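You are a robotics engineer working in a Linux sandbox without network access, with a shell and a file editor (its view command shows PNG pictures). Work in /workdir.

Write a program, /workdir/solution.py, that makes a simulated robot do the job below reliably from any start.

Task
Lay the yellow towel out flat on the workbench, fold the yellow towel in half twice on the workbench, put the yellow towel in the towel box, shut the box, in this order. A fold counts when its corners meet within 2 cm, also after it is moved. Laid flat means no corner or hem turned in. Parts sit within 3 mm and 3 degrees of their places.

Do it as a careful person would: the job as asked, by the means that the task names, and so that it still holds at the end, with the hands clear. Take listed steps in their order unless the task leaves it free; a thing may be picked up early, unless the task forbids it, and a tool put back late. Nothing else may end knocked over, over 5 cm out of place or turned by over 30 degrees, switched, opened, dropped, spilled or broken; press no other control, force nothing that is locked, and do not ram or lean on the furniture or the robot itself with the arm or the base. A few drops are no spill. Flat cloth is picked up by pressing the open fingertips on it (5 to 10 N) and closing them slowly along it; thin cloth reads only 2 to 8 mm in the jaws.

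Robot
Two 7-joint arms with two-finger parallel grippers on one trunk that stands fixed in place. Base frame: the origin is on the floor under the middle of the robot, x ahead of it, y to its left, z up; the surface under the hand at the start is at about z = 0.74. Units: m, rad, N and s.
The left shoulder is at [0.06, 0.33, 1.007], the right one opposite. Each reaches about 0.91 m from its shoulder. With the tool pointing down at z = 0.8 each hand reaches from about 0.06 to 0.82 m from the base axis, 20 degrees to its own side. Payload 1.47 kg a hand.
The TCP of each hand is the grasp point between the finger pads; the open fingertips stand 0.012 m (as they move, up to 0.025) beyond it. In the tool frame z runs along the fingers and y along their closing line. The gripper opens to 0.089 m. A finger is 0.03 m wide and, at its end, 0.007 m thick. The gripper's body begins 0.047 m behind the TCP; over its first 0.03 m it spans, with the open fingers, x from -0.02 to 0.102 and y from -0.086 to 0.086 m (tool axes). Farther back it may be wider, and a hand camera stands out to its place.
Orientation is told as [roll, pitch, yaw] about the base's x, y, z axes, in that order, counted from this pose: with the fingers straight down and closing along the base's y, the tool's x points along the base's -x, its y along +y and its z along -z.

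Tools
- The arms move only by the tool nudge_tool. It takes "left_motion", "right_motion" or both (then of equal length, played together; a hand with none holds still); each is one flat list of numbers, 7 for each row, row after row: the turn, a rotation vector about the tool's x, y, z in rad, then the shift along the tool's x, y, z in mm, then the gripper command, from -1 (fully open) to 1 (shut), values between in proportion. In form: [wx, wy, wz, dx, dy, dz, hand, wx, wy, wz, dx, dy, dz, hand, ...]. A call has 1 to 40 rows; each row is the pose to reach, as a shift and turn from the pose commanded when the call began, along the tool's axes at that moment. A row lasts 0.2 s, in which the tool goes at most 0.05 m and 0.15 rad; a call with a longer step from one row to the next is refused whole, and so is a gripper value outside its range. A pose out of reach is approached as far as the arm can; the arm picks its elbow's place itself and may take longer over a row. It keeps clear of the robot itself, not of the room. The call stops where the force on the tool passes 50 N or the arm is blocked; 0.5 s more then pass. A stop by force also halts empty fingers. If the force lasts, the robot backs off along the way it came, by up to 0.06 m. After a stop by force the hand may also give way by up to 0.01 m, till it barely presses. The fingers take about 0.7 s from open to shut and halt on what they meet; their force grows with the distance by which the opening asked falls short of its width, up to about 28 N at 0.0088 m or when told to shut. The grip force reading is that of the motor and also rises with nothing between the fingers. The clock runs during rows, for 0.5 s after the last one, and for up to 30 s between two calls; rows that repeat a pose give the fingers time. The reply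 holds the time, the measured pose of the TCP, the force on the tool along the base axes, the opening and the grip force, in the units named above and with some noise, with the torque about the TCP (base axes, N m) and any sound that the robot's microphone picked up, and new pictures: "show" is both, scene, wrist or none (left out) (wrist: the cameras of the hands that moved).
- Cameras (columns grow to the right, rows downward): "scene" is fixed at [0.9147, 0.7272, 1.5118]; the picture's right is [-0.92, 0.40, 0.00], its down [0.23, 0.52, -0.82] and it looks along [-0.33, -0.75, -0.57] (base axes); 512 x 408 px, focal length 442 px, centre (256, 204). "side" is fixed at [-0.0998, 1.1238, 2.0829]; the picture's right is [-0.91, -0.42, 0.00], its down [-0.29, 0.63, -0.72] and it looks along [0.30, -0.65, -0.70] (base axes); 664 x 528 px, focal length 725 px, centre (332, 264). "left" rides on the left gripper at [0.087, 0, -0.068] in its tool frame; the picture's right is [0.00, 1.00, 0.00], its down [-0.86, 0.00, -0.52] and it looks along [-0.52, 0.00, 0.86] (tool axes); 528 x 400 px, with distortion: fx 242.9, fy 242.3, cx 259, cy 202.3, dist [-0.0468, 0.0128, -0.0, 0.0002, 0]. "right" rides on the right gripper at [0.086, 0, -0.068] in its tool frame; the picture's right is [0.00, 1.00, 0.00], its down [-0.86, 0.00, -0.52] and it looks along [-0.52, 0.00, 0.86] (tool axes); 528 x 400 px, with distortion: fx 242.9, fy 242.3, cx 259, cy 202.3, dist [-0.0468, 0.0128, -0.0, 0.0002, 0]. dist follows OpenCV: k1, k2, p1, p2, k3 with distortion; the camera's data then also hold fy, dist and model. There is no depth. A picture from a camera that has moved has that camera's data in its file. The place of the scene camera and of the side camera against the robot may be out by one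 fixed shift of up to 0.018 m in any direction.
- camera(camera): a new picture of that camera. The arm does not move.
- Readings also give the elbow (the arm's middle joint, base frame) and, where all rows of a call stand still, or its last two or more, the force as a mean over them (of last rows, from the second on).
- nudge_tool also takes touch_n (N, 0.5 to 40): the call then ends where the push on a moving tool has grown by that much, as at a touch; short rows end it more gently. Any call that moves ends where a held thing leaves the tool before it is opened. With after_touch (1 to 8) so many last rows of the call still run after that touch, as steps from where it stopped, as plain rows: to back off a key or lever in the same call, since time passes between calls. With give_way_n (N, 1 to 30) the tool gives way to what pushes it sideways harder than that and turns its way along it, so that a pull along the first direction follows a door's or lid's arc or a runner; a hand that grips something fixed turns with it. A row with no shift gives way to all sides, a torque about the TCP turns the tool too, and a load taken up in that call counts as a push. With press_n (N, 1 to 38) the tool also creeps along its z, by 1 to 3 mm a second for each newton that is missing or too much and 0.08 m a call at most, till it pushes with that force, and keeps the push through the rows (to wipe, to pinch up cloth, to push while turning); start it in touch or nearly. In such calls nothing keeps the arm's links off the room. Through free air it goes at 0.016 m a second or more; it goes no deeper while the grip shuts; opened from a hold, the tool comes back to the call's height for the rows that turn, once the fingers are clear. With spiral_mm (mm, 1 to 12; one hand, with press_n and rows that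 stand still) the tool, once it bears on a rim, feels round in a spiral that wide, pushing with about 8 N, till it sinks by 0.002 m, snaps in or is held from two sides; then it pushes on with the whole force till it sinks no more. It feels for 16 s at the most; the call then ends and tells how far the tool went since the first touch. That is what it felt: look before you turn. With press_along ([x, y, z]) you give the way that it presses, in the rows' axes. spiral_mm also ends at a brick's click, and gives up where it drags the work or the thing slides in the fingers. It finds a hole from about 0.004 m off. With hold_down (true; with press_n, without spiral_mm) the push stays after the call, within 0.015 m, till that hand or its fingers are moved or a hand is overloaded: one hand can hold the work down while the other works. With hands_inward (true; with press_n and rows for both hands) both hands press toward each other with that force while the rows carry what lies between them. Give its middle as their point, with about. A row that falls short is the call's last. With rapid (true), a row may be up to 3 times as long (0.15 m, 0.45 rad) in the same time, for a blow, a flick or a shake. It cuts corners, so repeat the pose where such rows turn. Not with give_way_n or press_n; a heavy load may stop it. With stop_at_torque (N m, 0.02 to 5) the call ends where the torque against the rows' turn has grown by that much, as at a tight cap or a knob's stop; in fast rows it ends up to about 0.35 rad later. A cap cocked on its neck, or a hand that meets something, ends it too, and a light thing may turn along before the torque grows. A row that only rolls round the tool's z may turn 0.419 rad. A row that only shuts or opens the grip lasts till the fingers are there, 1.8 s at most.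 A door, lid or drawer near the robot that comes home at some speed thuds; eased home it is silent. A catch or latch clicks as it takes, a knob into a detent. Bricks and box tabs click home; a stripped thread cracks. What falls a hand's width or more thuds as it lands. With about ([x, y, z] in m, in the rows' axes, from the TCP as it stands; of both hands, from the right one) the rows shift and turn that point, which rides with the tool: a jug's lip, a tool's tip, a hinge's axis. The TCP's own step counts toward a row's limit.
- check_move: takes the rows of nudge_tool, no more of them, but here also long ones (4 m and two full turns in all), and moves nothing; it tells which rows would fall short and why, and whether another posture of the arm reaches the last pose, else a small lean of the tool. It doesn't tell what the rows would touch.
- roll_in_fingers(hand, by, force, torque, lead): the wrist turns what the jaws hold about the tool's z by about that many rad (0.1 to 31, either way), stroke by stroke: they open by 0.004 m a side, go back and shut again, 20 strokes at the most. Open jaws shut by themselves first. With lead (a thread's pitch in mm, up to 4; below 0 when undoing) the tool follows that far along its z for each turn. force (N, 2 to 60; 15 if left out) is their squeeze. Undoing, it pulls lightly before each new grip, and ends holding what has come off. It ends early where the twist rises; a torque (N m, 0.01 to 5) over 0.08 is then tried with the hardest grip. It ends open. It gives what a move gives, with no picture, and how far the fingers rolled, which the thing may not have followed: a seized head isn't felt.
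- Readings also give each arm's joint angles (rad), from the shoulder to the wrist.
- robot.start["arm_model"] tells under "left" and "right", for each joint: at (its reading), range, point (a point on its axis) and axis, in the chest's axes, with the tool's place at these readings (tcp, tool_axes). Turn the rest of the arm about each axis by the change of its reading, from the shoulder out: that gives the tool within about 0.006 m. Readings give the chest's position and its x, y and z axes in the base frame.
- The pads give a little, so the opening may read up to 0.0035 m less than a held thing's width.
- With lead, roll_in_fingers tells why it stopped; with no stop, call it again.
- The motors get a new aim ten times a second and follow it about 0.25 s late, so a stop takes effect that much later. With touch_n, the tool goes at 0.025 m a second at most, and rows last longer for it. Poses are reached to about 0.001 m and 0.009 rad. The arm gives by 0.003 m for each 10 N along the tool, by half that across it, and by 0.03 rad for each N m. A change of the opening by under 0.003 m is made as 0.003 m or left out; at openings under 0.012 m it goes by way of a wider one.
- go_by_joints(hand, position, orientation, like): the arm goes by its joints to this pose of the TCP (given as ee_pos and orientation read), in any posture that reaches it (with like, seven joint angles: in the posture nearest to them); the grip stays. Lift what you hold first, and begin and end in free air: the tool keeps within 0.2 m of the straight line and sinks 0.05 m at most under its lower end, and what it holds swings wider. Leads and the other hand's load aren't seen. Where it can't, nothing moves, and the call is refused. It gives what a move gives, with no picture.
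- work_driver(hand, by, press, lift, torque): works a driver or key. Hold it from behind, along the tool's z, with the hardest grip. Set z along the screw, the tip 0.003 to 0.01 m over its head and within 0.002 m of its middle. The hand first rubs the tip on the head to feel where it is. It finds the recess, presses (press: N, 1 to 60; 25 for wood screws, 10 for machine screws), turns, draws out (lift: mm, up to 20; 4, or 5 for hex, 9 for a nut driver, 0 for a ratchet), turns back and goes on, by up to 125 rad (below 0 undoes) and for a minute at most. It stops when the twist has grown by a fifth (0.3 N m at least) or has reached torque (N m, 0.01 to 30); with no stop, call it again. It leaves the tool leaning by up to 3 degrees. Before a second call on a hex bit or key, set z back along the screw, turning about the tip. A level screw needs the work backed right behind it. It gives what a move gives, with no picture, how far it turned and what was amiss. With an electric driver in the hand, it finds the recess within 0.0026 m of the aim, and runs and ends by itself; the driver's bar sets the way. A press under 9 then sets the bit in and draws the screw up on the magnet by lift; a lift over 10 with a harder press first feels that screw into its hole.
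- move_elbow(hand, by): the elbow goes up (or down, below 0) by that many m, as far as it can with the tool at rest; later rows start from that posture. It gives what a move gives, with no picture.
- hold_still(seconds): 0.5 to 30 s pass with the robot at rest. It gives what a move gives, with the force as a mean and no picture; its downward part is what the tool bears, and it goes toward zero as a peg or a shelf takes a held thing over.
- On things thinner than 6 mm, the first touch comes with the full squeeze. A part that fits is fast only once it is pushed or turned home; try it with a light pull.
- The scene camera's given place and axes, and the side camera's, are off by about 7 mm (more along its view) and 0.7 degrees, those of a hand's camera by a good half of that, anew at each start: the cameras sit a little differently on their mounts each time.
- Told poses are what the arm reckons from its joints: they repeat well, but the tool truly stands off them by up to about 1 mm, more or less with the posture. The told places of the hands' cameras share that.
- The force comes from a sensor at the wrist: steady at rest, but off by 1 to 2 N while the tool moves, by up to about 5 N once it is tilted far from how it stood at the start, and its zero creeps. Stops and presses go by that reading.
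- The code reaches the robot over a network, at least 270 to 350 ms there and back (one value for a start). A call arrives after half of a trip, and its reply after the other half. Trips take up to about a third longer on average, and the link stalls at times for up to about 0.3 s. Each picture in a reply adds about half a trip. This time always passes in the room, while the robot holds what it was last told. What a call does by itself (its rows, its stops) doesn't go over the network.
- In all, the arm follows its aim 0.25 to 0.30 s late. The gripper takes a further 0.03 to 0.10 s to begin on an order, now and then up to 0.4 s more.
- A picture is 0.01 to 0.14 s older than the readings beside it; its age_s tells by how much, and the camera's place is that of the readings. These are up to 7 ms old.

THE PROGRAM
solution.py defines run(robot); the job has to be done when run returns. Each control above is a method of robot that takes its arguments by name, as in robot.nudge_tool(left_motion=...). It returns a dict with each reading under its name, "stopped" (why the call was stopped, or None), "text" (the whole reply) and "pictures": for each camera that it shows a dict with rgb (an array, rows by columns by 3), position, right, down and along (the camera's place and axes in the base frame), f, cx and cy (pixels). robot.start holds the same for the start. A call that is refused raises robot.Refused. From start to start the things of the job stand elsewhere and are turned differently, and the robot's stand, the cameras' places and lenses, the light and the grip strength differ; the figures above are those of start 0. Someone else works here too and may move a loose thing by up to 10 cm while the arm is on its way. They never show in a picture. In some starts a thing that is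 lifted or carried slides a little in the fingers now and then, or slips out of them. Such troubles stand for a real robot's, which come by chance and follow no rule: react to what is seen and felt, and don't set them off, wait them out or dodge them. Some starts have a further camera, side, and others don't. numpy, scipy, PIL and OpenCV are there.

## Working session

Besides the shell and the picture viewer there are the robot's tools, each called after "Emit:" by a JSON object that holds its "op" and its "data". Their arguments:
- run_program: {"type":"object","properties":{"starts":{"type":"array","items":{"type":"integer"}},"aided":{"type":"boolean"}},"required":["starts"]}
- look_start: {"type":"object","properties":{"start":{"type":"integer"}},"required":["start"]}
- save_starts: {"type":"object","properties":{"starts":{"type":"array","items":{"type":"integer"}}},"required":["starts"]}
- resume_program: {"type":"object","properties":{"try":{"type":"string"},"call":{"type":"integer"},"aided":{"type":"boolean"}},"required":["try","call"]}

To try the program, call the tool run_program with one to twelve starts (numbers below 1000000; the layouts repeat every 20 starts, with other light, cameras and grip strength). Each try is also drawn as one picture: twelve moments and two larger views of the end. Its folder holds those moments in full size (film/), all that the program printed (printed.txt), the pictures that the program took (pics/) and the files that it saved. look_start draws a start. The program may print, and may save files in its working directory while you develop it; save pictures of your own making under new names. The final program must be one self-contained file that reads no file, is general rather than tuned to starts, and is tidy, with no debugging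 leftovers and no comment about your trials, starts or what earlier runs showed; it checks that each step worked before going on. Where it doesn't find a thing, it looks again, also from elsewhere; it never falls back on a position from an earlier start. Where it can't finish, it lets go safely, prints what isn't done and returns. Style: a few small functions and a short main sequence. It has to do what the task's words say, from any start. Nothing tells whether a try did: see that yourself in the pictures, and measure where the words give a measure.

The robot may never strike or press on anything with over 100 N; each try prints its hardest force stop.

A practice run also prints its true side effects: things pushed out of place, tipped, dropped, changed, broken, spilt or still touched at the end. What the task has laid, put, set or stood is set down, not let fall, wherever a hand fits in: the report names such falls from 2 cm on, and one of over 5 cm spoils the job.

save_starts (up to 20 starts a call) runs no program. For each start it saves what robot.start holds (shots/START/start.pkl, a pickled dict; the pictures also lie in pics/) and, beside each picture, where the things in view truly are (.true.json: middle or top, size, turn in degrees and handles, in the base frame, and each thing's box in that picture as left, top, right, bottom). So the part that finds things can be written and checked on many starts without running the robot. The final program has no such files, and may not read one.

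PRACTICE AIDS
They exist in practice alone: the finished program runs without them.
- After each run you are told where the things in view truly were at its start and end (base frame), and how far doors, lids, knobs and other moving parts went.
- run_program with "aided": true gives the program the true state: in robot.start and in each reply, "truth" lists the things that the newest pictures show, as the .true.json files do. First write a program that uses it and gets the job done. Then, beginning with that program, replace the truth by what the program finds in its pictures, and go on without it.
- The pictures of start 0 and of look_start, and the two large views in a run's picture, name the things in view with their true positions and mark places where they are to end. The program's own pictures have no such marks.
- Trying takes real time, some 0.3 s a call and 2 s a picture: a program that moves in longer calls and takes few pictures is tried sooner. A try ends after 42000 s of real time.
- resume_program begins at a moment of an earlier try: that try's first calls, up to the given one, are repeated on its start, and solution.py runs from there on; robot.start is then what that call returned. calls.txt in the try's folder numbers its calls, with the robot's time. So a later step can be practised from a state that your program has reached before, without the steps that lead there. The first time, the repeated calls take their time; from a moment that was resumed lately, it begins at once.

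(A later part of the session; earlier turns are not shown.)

```bash
cd /workdir; ls; ls src dev; wc -l src/*
```

```text
dev
pics
runs
shots
solution.py
src
src_bak_ctx5
start0
v
dev:
brief.sh
col.py
dbg.py
dists.py
dv.py
e1.py
e2.py
e3.py
e4.py
e5.py
e6.py
e7.py
e8.py
e9.py
f1.py
g1.py
g2.py
g3.py
h1.py
h2.py
h3.py
h4.py
h5.py
last.sh
lib.py
mk.sh
mk2.sh
mont.py
s.sh
sheet.py
t1.py
t10.py
t2.py
t3.py
t4.py
t5.py
t6.py
t7.py
t8.py
t9.py
top.py
truths.py
x.py
zoom0.py

src:
a_rig.py
b_see.py
c_find.py
d_flat.py
e_fold.py
f_lid.py
g_main.py
  223 src/a_rig.py
  234 src/b_see.py
  140 src/c_find.py
  161 src/d_flat.py
   84 src/e_fold.py
  102 src/f_lid.py
   37 src/g_main.py
  981 total
```

```bash
cd /workdir; cat src/a_rig.py src/b_see.py
```

```text
"""Spreads a crumpled towel, folds it twice, lays it in its box and puts the lid on."""
from collections import namedtuple
from itertools import combinations

import cv2
import numpy as np
from scipy.ndimage import gaussian_filter1d, minimum_filter1d
from scipy.optimize import least_squares
from scipy.spatial.transform import Rotation

# ---------------------------------------------------------------- the robot

HANDS = ("left", "right")
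SIDE = {"left": 1.0, "right": -1.0}
SHOULDER = {h: np.array([0.06, 0.33 * SIDE[h], 1.007]) for h in HANDS}
FINGERS_DOWN = np.diag([-1.0, 1.0, -1.0])
UP = np.array([0.0, 0.0, 1.0])
WIDE = 0.089          # full opening of the jaws
FINGER = 0.007        # thickness of a fingertip
BENCH = 0.74
EASY_POSTURE = [0.0, 0.0, 0.0, 1.8, 0.0, 1.4, 0.0]
CLEAR = 0.88          # an empty hand passes over everything at this height


class Trouble(Exception):
    """A step did not go as planned."""


class OutOfReach(Trouble):
    """An arm could not follow its way."""


def vec(*values):
    return np.array(values, float)


def unit(v):
    return v / np.linalg.norm(v)


def heading(v):
    return np.arctan2(v[1], v[0])


def along(angle):
    return vec(np.cos(angle), np.sin(angle))


def wrapped(angle, period=2 * np.pi):
    return (angle + period / 2) % period - period / 2


def tip_length(gap):
    """How far the fingertips stand beyond the TCP at this opening."""
    return 0.012 + 0.055 * (np.sqrt(1 - ((gap / 2 - 0.009) / 0.055) ** 2) - 0.764)


def pose(xy, z, yaw, gap, lean=(0.0, 0.0)):
    """A hand pose; lean is the level direction the fingers point in, times the angle."""
    return vec(xy[0], xy[1], z, yaw, lean[0], lean[1], gap)


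def changed(old, xy=None, z=None, yaw=None, gap=None, lean=None, rise=0.0):
    return pose(old[:2] if xy is None else xy, (old[2] if z is None else z) + rise,
                old[3] if yaw is None else yaw, old[6] if gap is None else gap,
                old[4:6] if lean is None else lean)


def axes_of(p):
    turn = Rotation.from_rotvec([p[5], -p[4], 0]) * Rotation.from_rotvec([0, 0, p[3]])
    return turn.as_matrix() @ FINGERS_DOWN


def overreach(hand, p):
    """By how much the wrist would be too far from the shoulder."""
    z = axes_of(p)[:, 2]
    d = SHOULDER[hand] - p[:3] + 0.247 * z
    return np.hypot(d @ z, np.linalg.norm(d - (d @ z) * z) - 0.076) - 0.632


def within_reach(hand, p):
    """The pose, leaning away from the shoulder as far as its reach needs."""
    p, out = p.copy(), unit(p[:2] - SHOULDER[hand][:2])
    for _ in range(120):
        if overreach(hand, p) <= 0:
            break
        p[4:6] += 0.01 * out
    return p


def closing_yaw(direction):
    """A yaw with which the jaws close along a direction."""
    return heading(direction) - np.pi / 2


def half_turns(hand, *stations):
    """The half turns to add to the yaws of (xy, yaw) stations to keep the wrist in mid-range."""
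    turns = [yaw - heading(xy[:2] - SHOULDER[hand][:2]) for xy, yaw in stations]
    return np.pi * np.round(SIDE[hand] - (max(turns) + min(turns)) / (2 * np.pi))


def other(hand):
    return HANDS[hand == "left"]


class Rig:
    """Moves the hands through way points given in the base frame."""

    def __init__(self, robot):
        self.robot, self.reply = robot, robot.start
        self.aim, self.sent, self.mount = {}, {}, {h: np.zeros(6) for h in HANDS}
        self.aside = {"left": 0.62, "right": -0.43}
        for hand in HANDS:
            self.take_reading(hand, 0.0 if self.reply[hand + "_gripper_force"] > 2 else self.gap(hand))

    def call(self, control, **arguments):
        try:
            self.reply = getattr(self.robot, control)(**arguments)
        except self.robot.Refused as refusal:
            raise Trouble(str(refusal))

    def gap(self, hand):
        return self.reply[hand + "_grip_width"]

    def force(self, hand):
        return np.array(self.reply[hand + "_ft_force"])

    def measured(self, hand):
        turn = Rotation.from_euler("xyz", self.reply[hand + "_orientation"])
        return np.array(self.reply[hand + "_ee_pos"]), turn.as_matrix() @ FINGERS_DOWN

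    def take_reading(self, hand, gap):
        position, axes = self.sent[hand] = self.measured(hand)
        level = axes[:2, 2]
        lean = level * np.arccos(-axes[2, 2]) / max(np.linalg.norm(level), 1e-9)
        x = Rotation.from_rotvec([-lean[1], lean[0], 0]).apply(axes[:, 0])
        near = self.aim[hand][3] if hand in self.aim else 2.2 * SIDE[hand]
        self.aim[hand] = pose(position, position[2], near + wrapped(heading(-x) - near), gap, lean)

    def rows(self, hand, poses):
        origin, axes = self.sent[hand]
        flat = []
        for p in poses:
            flat += [*Rotation.from_matrix(axes.T @ axes_of(p)).as_rotvec(),
                     *(1000 * axes.T @ (p[:3] - origin)), np.clip(1 - 2 * p[6] / WIDE, -1, 1)]
        return [float(v) for v in flat]

    def play(self, paths, **options):
        """Runs one row for each pose; tells whether a touch that was asked for ended it."""
        for start in range(0, len(next(iter(paths.values()))), 40):
            part = {h: path[start:start + 40] for h, path in paths.items()}
            real = {h: [within_reach(h, p) for p in path] for h, path in part.items()}
            self.call("nudge_tool", **{h + "_motion": self.rows(h, real[h]) for h in part}, **options)
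            stopped, short = self.reply["stopped"], "out of reach" in self.reply["text"]
            for hand in part:
                end, reached = real[hand][-1], self.measured(hand)[0]
                in_the_air = end[2] > BENCH + 0.04
                self.aim[hand], self.sent[hand] = part[hand][-1], (reached if in_the_air else end[:3], axes_of(end))
                if stopped or short or "press_n" in options or np.linalg.norm(reached - end[:3]) > 0.0055:
                    self.take_reading(hand, end[6])
            if stopped and "as was asked" in stopped:
                return True
            if stopped or short:
                raise Trouble(stopped) if stopped else OutOfReach("a pose is out of reach")
        return False

    def move(self, ways, speed=0.22, rest=0, **options):
        """Takes each hand through its list of poses; the hands pass their way points together."""
        paths = {h: [self.aim[h]] for h in ways}
        for k in range(max(map(len, ways.values()))):
            legs = {h: (paths[h][-1], way[min(k, len(way) - 1)]) for h, way in ways.items()}
            steps = max(self.steps(h, a, b, speed) for h, (a, b) in legs.items())
            if any(np.abs(b - a).max() > 1e-5 for a, b in legs.values()):
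                for hand, (a, b) in legs.items():
                    paths[hand] += list(np.linspace(a, b, steps + 1)[1:])
        return self.play({h: path[1:] + path[-1:] * rest for h, path in paths.items()}, **options)

    @staticmethod
    def steps(hand, a, b, speed):
        steps = max(1, int(np.ceil(np.linalg.norm((b - a)[:3]) / (0.2 * speed))), int(np.ceil(abs(b[3] - a[3]) / 0.13)))
        while True:
            turns = Rotation.from_matrix([axes_of(within_reach(hand, p)) for p in np.linspace(a, b, steps + 1)])
            if (turns[:-1].inv() * turns[1:]).magnitude().max() < 0.135:
                return steps
            steps += 1 + steps // 8

    def parked(self, hand):
        return pose((0.38, self.aside[hand]), 1.02, SIDE[hand] * np.pi, WIDE)

    def travel(self, goals):
        """Takes empty hands over the things on the bench to their goals; a hand without one parks."""
        goals = {h: goals.get(h, self.parked(h)) for h in HANDS}
        goals = {h: p for h, p in goals.items() if np.abs(p - self.aim[h]).max() > 1e-4}
        if not goals:
            return
        high = lambda p: changed(p, z=max(p[2], CLEAR))
        try:
            self.move({h: [high(self.aim[h]), high(p), p] for h, p in goals.items()})
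        except OutOfReach:
            for hand in sorted(goals, key=lambda h: -SIDE[h] * (goals[h][1] - self.aim[h][1])):
                self.swing(hand, high(goals[hand]))
            self.move({h: [p] for h, p in goals.items()})

    def swing(self, hand, goal):
        """Goes to a pose by the joints, in a posture far from their ends."""
        real = within_reach(hand, goal)
        angles = Rotation.from_matrix(axes_of(real) @ FINGERS_DOWN).as_euler("xyz")
        self.call("go_by_joints", hand=hand, position=real[:3].tolist(), orientation=angles.tolist(), like=EASY_POSTURE)
        self.aim[hand] = goal
        self.take_reading(hand, goal[6])

    def set_gap(self, hands, gap):
        self.play({h: [changed(self.aim[h], gap=gap)] for h in hands})

    def touch_down(self, hand, lowest, force=4):
        """Lowers the hand gently; tells whether it met something."""
        return self.move({hand: [changed(self.aim[hand], z=lowest)]}, speed=0.025, touch_n=force)

    def holds(self, hand):
        return self.aim[hand][6] == 0 and self.gap(hand) > 0.0015

    def look(self, hand):
        return View(self.robot.camera(camera=hand)["pictures"][hand], self.mount[hand])


# ---------------------------------------------------------------- pictures

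BOX = vec(0.25, 0.19)         # outer size of the box and of its lid
RIM = BENCH + 0.055
PLATE, PLUG = 0.004, 0.007    # thickness of the lid's plate and of the plug under it
LID_TOP = BENCH + PLUG + PLATE
KNOB = 0.03
TOWEL = vec(0.40, 0.277)
LAYER = 0.004
BLUR = 0.7                    # pixels by which an outline lies inside the true edge


class View:
    """A picture with its camera's geometry and the colours of the things in it."""

    def __init__(self, picture, mount=np.zeros(6)):
        self.told = np.array(picture["position"]), np.column_stack([picture[k] for k in ("right", "down", "along")])
        self.lens = np.array([[picture["f"], 0, picture["cx"]], [0, picture.get("fy", picture["f"]), picture["cy"]], [0, 0, 1.0]])
        self.dist = np.array(picture.get("dist", np.zeros(5)), float)
        self.remount(mount)
        rgb = cv2.GaussianBlur(np.asarray(picture["rgb"], np.float32), (0, 0), 0.7) + 1
        top, low = rgb.max(2), rgb.min(2)
        grey = (top - low < 0.25 * top) & (top > np.percentile(top, 35)) & (top < 250)
        rgb /= np.median(rgb[grey], 0) if grey.sum() > 500 else np.median(rgb)
        red, green, blue = cv2.resize(rgb, None, fx=2, fy=2, interpolation=cv2.INTER_LINEAR).transpose(2, 0, 1)
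        warmth, near = red - blue, np.ones((11, 11))
        tinted = cv2.dilate(((warmth > 0.24 * red) & (warmth > 0.06)).astype(np.uint8), near) > 0
        warm = tinted & (warmth > np.minimum(0.33 * red, 0.5 * cv2.dilate(warmth, near)))
        reddish = red - green > 0.40 * warmth
        self.richness = warmth / red
        self.masks = {"towel": warm & ~reddish, "wood": warm & reddish,
                      "tray": (warmth < -0.25 * blue) & (blue > 0.3),
                      "pale": (np.abs(warmth) < 0.2 * red) & (red > 0.5),
                      "dark": (np.maximum(red, blue) < 0.33) & ~warm}

    def remount(self, mount):
        """Corrects the told place of the camera by a small turn and shift in its own axes."""
        position, axes = self.told
        self.position, self.axes = position + axes @ mount[3:], axes @ Rotation.from_rotvec(mount[:3]).as_matrix()

    def slopes(self, pixels):
        return cv2.undistortPoints(np.reshape(pixels, (-1, 1, 2)).astype(float), self.lens, self.dist)[:, 0]

    def on_plane(self, slopes, z):
        rays = np.column_stack([slopes, np.ones(len(slopes))]) @ self.axes.T
        return (self.position + rays * ((z - self.position[2]) / np.minimum(rays[:, 2:], -0.05)))[:, :2]

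    def slopes_to(self, points):
        local = (points - self.position) @ self.axes
        return local[:, :2] / np.maximum(local[:, 2:], 0.01)

    def shows(self, colour, xy, z):
        """For each point at height z, whether the picture has this colour there."""
        slopes = self.slopes_to(np.column_stack([xy, np.full(len(xy), z)])).clip(-1.6, 1.6)
        pixels = cv2.projectPoints(np.column_stack([slopes, np.ones(len(xy))]), np.zeros(3), np.zeros(3), self.lens, self.dist)[0]
        mask = np.pad(self.masks[colour], 1)
        column, row = np.clip(2 * pixels[:, 0] + 2, 0, vec(*mask.shape[::-1]) - 1).astype(int).T
        return mask[row, column]

    def patches(self, colour, z):
        """The patches of a colour that may lie on the bench, the largest first."""
        opened = lambda name, size: cv2.morphologyEx(self.masks[name].astype(np.uint8), cv2.MORPH_OPEN, np.ones((size, size)))
        hidden = cv2.dilate(opened("dark", 13), np.ones((11, 11)))
        hidden[:3], hidden[-3:], hidden[:, :3], hidden[:, -3:] = 1, 1, 1, 1
        found = []
        for contour in cv2.findContours(opened(colour, 3), cv2.RETR_EXTERNAL, cv2.CHAIN_APPROX_NONE)[0]:
            pixels = contour[:, 0]
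            if len(pixels) < 80:
                continue
            inside = cv2.drawContours(np.zeros_like(hidden), [contour], 0, 1, -1) > 0
            if colour != "towel" or np.percentile(self.richness[inside], 75) > 0.52:
                found.append(Patch(self, self.slopes(pixels / 2 - 0.25), hidden[pixels[:, 1], pixels[:, 0]] == 0, z))
        return sorted((p for p in found if 0.2 < p.middle[0] < 1.05 and abs(p.middle[1]) < 0.9), key=lambda p: -p.area)

    def knobs(self, z):
        """Where round, pale spots of the knob's size lie amid wood."""
        contours, family = cv2.findContours(self.masks["wood"].astype(np.uint8), cv2.RETR_CCOMP, cv2.CHAIN_APPROX_NONE)
        holes = [self.on_plane(self.slopes(c / 2 - 0.25), z) for k, c in enumerate(contours) if family[0, k, 3] >= 0 and len(c) > 40]
        circles = [(*cv2.minEnclosingCircle(h.astype(np.float32)), cv2.contourArea(h.astype(np.float32))) for h in holes]
        return [vec(*xy) for xy, radius, area in circles
                if 0.7 < 2 * radius / KNOB < 1.7 and area > 1.8 * radius ** 2 and self.shows("pale", np.array([xy]), z)[0]]


class Patch:
    """The outline of a patch of colour; where it is not clear, something hides its true edge."""

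    def __init__(self, view, slopes, clear, z):
        self.view, self.slopes, self.clear = view, slopes, clear
        self.bounds = slopes[clear & (beyond_hull(slopes, slopes) > -0.008)][::3]
        self.outline = view.on_plane(slopes, z)
        self.area = cv2.contourArea(self.outline.astype(np.float32))
        middle, size, angle = cv2.minAreaRect(self.outline.astype(np.float32))
        self.middle, self.size = vec(*middle), np.sort(size)[::-1]
        self.yaw = np.radians(angle) + (size[0] < size[1]) * np.pi / 2
        self.whole = clear.mean() > 0.98


def block_corners(place, size, heights):
    """The corners of an upright block at place = (x, y, yaw)."""
    length, width = along(place[2]) * size[0] / 2, along(place[2] + np.pi / 2) * size[1] / 2
    return np.array([[*(place[:2] + a * length + b * width), z] for z in heights for a, b in ((1, 1), (-1, 1), (-1, -1), (1, -1))])


def footprint(place, size=BOX):
    return block_corners(place, size, [0])[:, :2].astype(np.float32)


def box_in(view):
    """The wooden patch that is as large as the box and has no knob."""
    knobs = view.knobs(RIM)
    for patch in view.patches("wood", RIM):
        if 0.5 < patch.area / BOX.prod() < 1.6 and patch.size[0] < 0.34 and all(np.linalg.norm(k - patch.middle) > 0.08 for k in knobs):
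            return patch


Lid = namedtuple("Lid", "middle yaw whole")


def lid_in(view):
    """Of the rectangles around a knob, the one whose border best parts wood from the rest."""
    def wood_on(place, margin):
        corners = footprint(place, BOX + 2 * margin)
        return view.shows("wood", np.vstack(np.linspace(corners, np.roll(corners, 1, 0), 30)), LID_TOP).mean()

    places = [vec(*knob, yaw) for knob in view.knobs(LID_TOP + 0.017) for yaw in np.arange(-np.pi / 2, np.pi / 2, 0.02)]
    contrasts = [np.mean([wood_on(place, -margin) - wood_on(place, margin) for margin in (0.003, 0.006, 0.012)]) for place in places]
    if max(contrasts, default=0) > 0.35:
        place = places[np.argmax(contrasts)]
        return Lid(place[:2], place[2], True)


def beyond_hull(points, others):
    """How far each point lies outside the convex hull of others."""
    hull = others[cv2.convexHull(1000 * others.astype(np.float32), returnPoints=False)[:, 0]]
    edges = np.roll(hull, -1, 0) - hull
    normals = edges[:, ::-1] * (1, -1) / np.linalg.norm(edges, axis=1, keepdims=True)
    return (points @ normals.T - (hull * normals).sum(1)).max(1)


def outline_gaps(patch, corners):
    """How many pixels each point of the outline lies outside the picture of a block."""
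    return beyond_hull(patch.bounds, patch.view.slopes_to(corners)) * patch.view.lens[0, 0]


def softened(gaps, scale):
    return np.sign(gaps) * scale * np.sqrt(np.log1p((gaps / scale) ** 2))


def fit_block(patch, place, heights, slack=0.001):
    """Fits a block as large as the box: (x, y, yaw, rise, two slopes), and the share of the outline that agrees."""
    def gaps(q):
        corners = block_corners(q[:3], BOX, vec(*heights) + q[3])
        corners[:, 2] += (corners[:, :2] - q[:2]) @ q[4:]
        return outline_gaps(patch, corners) + BLUR

    q = vec(*place[:3], 0, 0, 0)
    for scale in (20, 4, 0.7):
        q = least_squares(lambda q: np.append(softened(gaps(q), scale), q[3:] / slack), q, x_scale=0.004).x
    return q, np.mean(np.abs(gaps(q)) < 2)


def fit_mount(patches, place):
    """The correction of a camera's told place with which its views of the box agree, and the box's place."""
    def errors(q, scale):
        for patch in patches:
            patch.view.remount(q[:6])
        corners = block_corners(q[6:9], BOX, (BENCH, RIM))
        gaps = np.concatenate([outline_gaps(patch, corners) + q[9] for patch in patches])
        return np.concatenate([softened(gaps, scale), q[:3] / 0.0017, q[3:6] / 0.001])

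    q = vec(*np.zeros(6), *place, BLUR)
    for scale in (4, 0.7):
        fit = least_squares(errors, q, args=(scale,), x_scale=[0.004] * 9 + [1])
        q = fit.x
    return q[:6], q[6:9], np.mean(np.abs(fit.fun) < 1)


Corner = namedtuple("Corner", "tip inward opening blunt flaw")


def ring_of(outline, step=0.002):
    """The outline as evenly spaced points, counter-clockwise."""
    points = gaussian_filter1d(outline, 1.5, axis=0, mode="wrap")
    if cv2.contourArea(points.astype(np.float32), oriented=True) < 0:
        points = points[::-1]
    points = np.vstack([points, points[:1]])
    way = np.append(0, np.linalg.norm(np.diff(points, axis=0), axis=1).cumsum())
    return np.column_stack([np.interp(np.arange(0, way[-1], step), way, points[:, k]) for k in (0, 1)])


def line_through(points):
    """A point on the best line, its direction from the first point to the last, and the points' scatter."""
    middle = points.mean(0)
    _, spread, axes = np.linalg.svd(points - middle)
    return middle, axes[0] * np.sign(axes[0] @ (points[-1] - points[0])), spread[1] / np.sqrt(len(points))


def meeting_of(a, u, b, v):
    return a + u * np.linalg.lstsq(np.column_stack([u, -v]), b - a, rcond=None)[0][0]


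def corners_of(outline):
    """The tips of an outline; the flaw tells how unlike a crisp, square cloth corner each one is."""
    ring = ring_of(outline)
    angle = (heading((np.roll(ring, 13, 0) - ring).T) - heading((np.roll(ring, -13, 0) - ring).T)) % (2 * np.pi)
    corners = []
    for i in np.flatnonzero((angle == minimum_filter1d(angle, 17, mode="wrap")) & (angle < 2.45)):
        (a, u, rough_u), (b, v, rough_v) = (line_through(ring.take(i + way * np.arange(4, 24), 0, mode="wrap")) for way in (1, -1))
        opening = (heading(v) - heading(u)) % (2 * np.pi)
        inward = unit(ring.take(i + np.arange(-20, 21), 0, mode="wrap").mean(0) - ring[i])
        near = ring.take(i + np.arange(-6, 7), 0, mode="wrap")
        tip = near[np.argmin(near @ inward)]
        blunt = np.linalg.norm(meeting_of(a, u, b, v) - tip)
        flaw = min(blunt / 0.007, 2) + min((rough_u + rough_v) / 0.002, 1.5) + abs(opening - np.pi / 2) / (0.3 if opening > np.pi / 2 else 0.8)
        corners.append(Corner(tip - 0.002 * inward, inward, opening, blunt, flaw))
    return corners


def rectangle_of(patch):
    """Where the hems of a rectangle that lies across the bench meet: near left, near right, far right, far left."""
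    left = along(wrapped(patch.yaw - np.pi / 2, np.pi) + np.pi / 2)
    frame = np.array([(left[1], -left[0]), left])
    ring = (ring_of(patch.outline) - patch.middle) @ frame.T
    corners = []
    for signs in ((-1, 1), (-1, -1), (1, -1), (1, 1)):
        inset = patch.size[::-1] / 2 - ring * signs
        hems = [ring[(inset[:, k] < np.minimum(0.035, inset[:, 1 - k] - 0.012)) & (abs(inset[:, 1 - k] - 0.065) < 0.04)] for k in (0, 1)]
        if min(map(len, hems)) < 15:
            raise Trouble("the towel is not a rectangle")
        (a, u, _), (b, v, _) = map(line_through, hems)
        corners.append(meeting_of(a, u, b, v))
    return patch.middle + np.array(corners) @ frame
```

```bash
cd /workdir; cat src/c_find.py src/d_flat.py
```

```text
# ---------------------------------------------------------------- finding things

VANTAGES = [(0.50, -0.48), (0.50, -0.15), (0.50, 0.20), (0.62, 0.42), (0.66, -0.42), (0.66, -0.08)]


def nearer_hand(xy):
    return "left" if xy[1] > 0.0 else "right"


def look_at(rig, hand, xy, height=1.05, yaw=None):
    """A view from above in which the open fingers do not hide the place."""
    yaw = SIDE[hand] * np.pi if yaw is None else yaw
    rig.travel({hand: pose(xy - 0.05 * along(yaw), height, yaw, WIDE)})
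    return rig.look(hand)


def search(rig, name, pick, near, hand=None):
    """The whole outline of a thing: looks at a likely place first and then all over the bench."""
    for place in [near, *sorted(VANTAGES, key=lambda v: np.linalg.norm(v - near))]:
        for height in (1.05, 1.08, 1.14):
            patch = pick(look_at(rig, hand or nearer_hand(place), vec(*place), height))
            if patch is None:
                break
            if patch.whole or height > 1.1:
                return patch
            place = np.clip(patch.middle + (0, 0.03), (0.33, -0.62), (0.70, 0.45))
        hand = None
    raise Trouble(f"the {name} is nowhere to be seen")


def grip_yaw(hand, place):
    """The yaw with which the jaws close along the long side of the lid or the box."""
    middle = 0.75 * np.pi * SIDE[hand]
    return middle + wrapped(place[2] - np.pi / 2 - middle, np.pi)


def find_lid(rig, hand, place):
    """The lid's place (x, y, yaw), seen from right above it."""
    for _ in range(4):
        lid = lid_in(look_at(rig, hand, place[:2], LID_TOP + 0.26, grip_yaw(hand, place))) or search(rig, "lid", lid_in, place[:2])
        moved, place = np.linalg.norm(lid.middle - place[:2]), vec(*lid.middle, lid.yaw)
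        if moved < 0.03:
            return place
    raise Trouble("the lid is not clearly seen")


def find_box(rig, place):
    """The box's place (x, y, yaw), seen from right above it."""
    for _ in range(4):
        patch = box_in(look_at(rig, "right", place[:2], RIM + 0.26, grip_yaw("right", place))) or search(rig, "box", box_in, place[:2])
        seen, share = fit_block(patch, vec(*patch.middle, patch.yaw), (BENCH, RIM))
        moved, place = np.linalg.norm(seen[:2] - place[:2]), vec(*seen[:2], wrapped(seen[2], np.pi))
        if share > 0.85 and moved < 0.03 and patch.clear.mean() > 0.8:
            return place
    raise Trouble("the box is not clearly seen")


def find_towel(rig, near, hand=None, layers=1):
    def largest(view):
        return next((p for p in view.patches("towel", BENCH + layers * LAYER) if p.area > 0.004), None)

    return search(rig, "towel", largest, near, hand)


def calibrate(rig):
    """Finds the box, and from three sides of it how the right hand's camera truly sits."""
    box = vec(*VANTAGES[0], 0)
    for _ in range(3):
        box = find_box(rig, box)
        stands = ((-0.5, (0.03, 0.02), 1.08), (-1.0, (0.02, -0.06), 1.0), (-1.5, (-0.04, 0.02), 1.08))
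        patches = [box_in(look_at(rig, "right", box[:2] + shift, z, turn * np.pi)) for turn, shift, z in stands]
        if all(patches):
            mount, box, share = fit_mount(patches, box)
            if share > 0.85:
                rig.mount["right"] = mount
                return box
    raise Trouble("the views of the box do not agree")


def overlap(a, b):
    return min(len(a), len(b)) > 2 and cv2.intersectConvexConvex(a, b)[0] > 0


class Site:
    """Where the things stand, and the free strip of the bench between them."""

    def __init__(self, rig):
        self.box, self.lid = calibrate(rig), vec(0.42, 0.20, np.pi / 2)
        self.tray, self.near = np.zeros((0, 2), np.float32), 0.30
        rig.aside["right"] = min(self.box[1], rig.aside["right"])
        self.find_edge(look_at(rig, "right", self.box[:2] + (0, 0.3)))
        self.survey(rig)
        self.towel = self.tray.mean(0) if len(self.tray) else self.origin + (0.17, 0)

    def survey(self, rig):
        self.lid = find_lid(rig, "left", self.lid)
        self.tray = self.tray_in(look_at(rig, "left", self.lid[:2] + (0.22, 0)))

    @staticmethod
    def tray_in(view):
        parts = [p.outline for p in view.patches("tray", BENCH + 0.02)]
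        return cv2.convexHull(np.vstack(parts).astype(np.float32))[:, 0] if parts else np.zeros((0, 2), np.float32)

    @property
    def right(self):
        return footprint(self.box)[:, 1].max()

    @property
    def left(self):
        tray = self.tray[self.tray[:, 0] < self.near + 0.33]
        return min(footprint(self.lid)[:, 1].min(), tray[:, 1].min(initial=1))

    @property
    def middle(self):
        """The y of the middle of the spread towel, with more room beside the tall box."""
        return self.right + TOWEL[0] / 2 + np.clip(self.left - self.right - TOWEL[0] - 0.03, 0.05, 0.085)

    @property
    def origin(self):
        """The middle of the spread towel's near hem."""
        return vec(self.near, self.middle)

    def find_edge(self, view):
        """Sets how near to the robot the towel may lie on the bench."""
        xs = np.arange(0.44, 0.25, -0.005)
        ys = np.linspace(self.right + 0.08, self.right + 0.3, 9)
        bench = [np.mean(view.shows("pale", np.column_stack([np.full(9, x), ys]), BENCH)) > 0.5 for x in xs]
        self.near = max(0.30, xs[np.argmin(bench + [False]) - 1] + 0.03)

    def is_free(self, view):
        """Whether a view shows nothing but the towel on the strip."""
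        grid = self.origin + 0.01 * np.mgrid[0:28, -20:21].reshape(2, -1).T
        return sum(view.shows(colour, grid, BENCH + LAYER).sum() for colour in ("wood", "tray")) < 25

    def room_for(self, xy, closing, gap):
        """Whether fingers that stand on the bench there miss the box and the tray."""
        fingers = lambda beyond: footprint(vec(*xy, heading(closing)), (gap + 2 * beyond, 0.036))
        return not (overlap(fingers(0.025), footprint(self.box)) or overlap(fingers(0.012), self.tray))


# ---------------------------------------------------------------- laying the towel flat

def pinch(rig, spots, gap, highest=BENCH + 0.02):
    """Sets open fingertips on the cloth at each hand's (xy, yaw) and closes them along it."""
    rig.travel({h: pose(xy, highest + tip_length(gap), yaw, gap) for h, (xy, yaw) in spots.items()})
    for hand in spots:
        rig.touch_down(hand, BENCH + tip_length(gap) - 0.006)

    def closing(p):
        wiggle = 0.001 * along(p[3])
        return [changed(p, xy=p[:2] + wiggle * (k % 2), gap=gap * share, rise=tip_length(gap * share) - tip_length(gap) - 0.0025)
                for k, share in enumerate((1, 1, 0.85, 0.7, 0.55, 0.4, 0))]

    rig.play({h: closing(rig.aim[h]) for h in spots})
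    if not all(map(rig.holds, spots)):
        raise Trouble("the fingers found no cloth")


def carry(rig, ways, speed=0.22, **options):
    """Moves hands that hold the cloth, and checks that they still do."""
    touched = rig.move(ways, speed, **options)
    if not all(map(rig.holds, ways)):
        raise Trouble("the cloth slipped from the fingers")
    return touched


def trail(rig, site, hand, xy, yaw, gap, highest):
    """Hangs the towel from one point and draws it down onto the bench; returns where it let go."""
    start, end = site.origin + np.array({"left": ((0.36, 0.14), (0.03, 0.06)), "right": ((0.31, 0.17), (0.03, -0.14))}[hand])
    yaw += half_turns(hand, (xy, yaw), (start, yaw), (end, yaw))
    pinch(rig, {hand: (xy, yaw)}, gap, highest)
    level = changed(rig.aim[hand], lean=(0, 0))
    carry(rig, {hand: [changed(level, z=0.98), changed(level, xy=start, z=1.24)]}, rest=2)
    carry(rig, {hand: [changed(level, xy=start, z=0.79 + np.linalg.norm(end - start)), changed(level, xy=end, z=0.785)]})
    rig.set_gap([hand], 0.05)
    return end


def both_at(x, middle, spacing, z, yaws):
    return {h: pose((x, middle + SIDE[h] * spacing / 2), z, yaws[h], 0) for h in HANDS}


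def in_turn(stations):
    return {h: [station[h] for station in stations] for h in HANDS}


def spread(rig, site, left, right):
    """Lifts two corners, pulls the cloth taut between them and draws it down onto the bench."""
    spots, yaws = {}, {}
    for hand, corner, partner in (("left", left, right), ("right", right, left)):
        xy, yaw = corner_grip(site, hand, corner)
        inward = heading(partner.tip - corner.tip)
        across = inward + wrapped(yaw - inward, np.pi)
        turn = wrapped(-SIDE[hand] * 0.75 * np.pi - across)
        yaw += half_turns(hand, (xy, yaw), (vec(site.near, site.middle + SIDE[hand] * 0.17), yaw + turn))
        spots[hand], yaws[hand] = (xy, yaw), yaw + turn
    pinch(rig, spots, 0.048)
    spacing = min(np.linalg.norm(spots["left"][0] - spots["right"][0]) - 0.025, 0.38)
    up = {h: changed(rig.aim[h], lean=(0, 0), rise=0.06) for h in HANDS}
    carry(rig, in_turn([up, both_at(site.near + 0.22, site.middle, spacing, 1.06, yaws)]))
    carry(rig, in_turn([both_at(site.near + 0.22, site.middle, 0.40, 1.06, yaws)]), 0.025, touch_n=2)
    spacing = min(rig.aim["left"][1] - rig.aim["right"][1] - 0.008, 0.38)
    way = ((0.38, 1.06), (0.28, 0.98), (0.13, 0.80), (0.03, 0.775))
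    stations = [both_at(site.near + x, site.middle, spacing, z, yaws) for x, z in way]
    carry(rig, in_turn(stations[:1]), 0.15)
    carry(rig, in_turn(stations[1:]))
    rig.set_gap(HANDS, 0.05)


def square_corners(patch):
    """The outermost points of a rectangle that lies about square to the robot: near left, near right, far right, far left."""
    ring = ring_of(patch.outline)
    return np.array([ring[np.argmax(ring @ way)] for way in ((-1, 1), (-1, -1), (1, -1), (1, 1))])


def is_flat(patch):
    quad = square_corners(patch)
    sides = np.linalg.norm(quad - np.roll(quad, -1, 0), axis=1) / np.tile(TOWEL, 2)
    crisp = [c.tip for c in corners_of(patch.outline) if c.blunt < 0.009 and abs(c.opening - np.pi / 2) < 0.38]
    return (patch.area > 0.95 * TOWEL.prod() and sides.min() > 0.93 and sides.max() < 1.05
            and all(any(np.linalg.norm(q - tip) < 0.012 for tip in crisp) for q in quad))


def corner_grip(site, hand, corner):
    """Where and with what yaw a hand can pinch a corner, if it can."""
    xy = corner.tip + 0.02 * corner.inward
    if np.linalg.norm(xy - SHOULDER[hand][:2]) < 0.755 and xy[0] > 0.26:
        for turn in (0, 0.4, -0.4, 0.8, -0.8, 1.2, -1.2):
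            closing = along(heading(corner.inward) + turn)
            if site.room_for(xy, closing, 0.048):
                return xy, closing_yaw(closing)


def best_pair(site, patch):
    """The two tips that are most like the ends of a long hem, or else of a diagonal."""
    pairs = []
    for left, right in combinations(sorted(corners_of(patch.outline), key=lambda c: -c.tip[1]), 2):
        length = np.linalg.norm(left.tip - right.tip)
        if length > 0.32 and left.tip[1] - right.tip[1] > 0.2 and corner_grip(site, "left", left) and corner_grip(site, "right", right):
            pairs.append((left.flaw + right.flaw + 2.5 * (length > 1.08 * TOWEL[0]), left, right))
    return min(pairs, key=lambda pair: pair[0])[1:] if pairs else None


def thickest_point(patch):
    ring = ring_of(patch.outline, 0.005).astype(np.float32)
    grid = patch.middle + 0.01 * np.mgrid[-15:16, -15:16].reshape(2, -1).T
    return max(grid, key=lambda xy: cv2.pointPolygonTest(ring, tuple(map(float, xy)), True))


def lay_flat(rig, site):
    """Opens the towel step by step; returns its corners once it lies flat."""
    tangled, areas, released = True, [], site.origin
    patch = find_towel(rig, site.towel)
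    for _ in range(20):
        if is_flat(patch):
            return rectangle_of(patch)
        tips = [c for c in corners_of(patch.outline) if corner_grip(site, "right", c)]
        pair = best_pair(site, patch)
        try:
            if tangled or not (tips or pair):
                xy = thickest_point(patch)
                released, areas = trail(rig, site, nearer_hand(xy), xy, np.pi / 2, 0.06, BENCH + 0.08), []
            elif pair:
                spread(rig, site, *pair)
            else:
                tip = max(tips, key=lambda c: np.linalg.norm(c.tip - released) - 0.015 * c.flaw)
                released = trail(rig, site, "right", *corner_grip(site, "right", tip), 0.048, BENCH + 0.03)
        except Trouble as trouble:
            recover(rig, site, trouble)
        site.towel = site.origin + (0.17, 0)
        patch = find_towel(rig, site.towel, "right")
        if not site.is_free(patch.view):
            site.box = find_box(rig, site.box)
            site.survey(rig)
            make_room(rig, site)
            patch = find_towel(rig, patch.middle)
        areas.append(patch.area / TOWEL.prod())
        tangled = len(areas) > 4 and max(areas[-3:]) < min(0.8, max(areas[:-3]) + 0.05)
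    raise Trouble("the towel does not come to lie flat")


def recover(rig, site, trouble):
    """Sets down on the free strip whatever is still held, and opens the hands."""
    print("Trying again:", trouble)
    for hand in HANDS:
        if holds_lid(rig, hand):
            now = rig.aim[hand]
            set_lid_down(rig, hand, changed(now, xy=(now[0], max(now[1], site.middle + 0.05)), rise=0.015, lean=(0, 0)))
    holding = [h for h in HANDS if rig.holds(h) and rig.aim[h][2] > 0.80]
    if len(holding) == 1:
        idle = other(holding[0])
        rig.move({idle: [changed(rig.aim[idle], gap=0.05, rise=0.05), rig.parked(idle)]})
    if holding:
        down = {h: changed(rig.aim[h], xy=site.origin + (0.06, SIDE[h] * 0.14), lean=(0, 0)) for h in holding}
        over = {h: changed(p, xy=p[:2] + (0.2, 0), z=max(p[2], 0.95)) for h, p in down.items()}
        rig.move({h: [over[h], changed(down[h], z=0.79)] for h in holding})
    shut = [h for h in HANDS if rig.aim[h][6] < 0.03]
    if shut:
        rig.set_gap(shut, 0.045)
```

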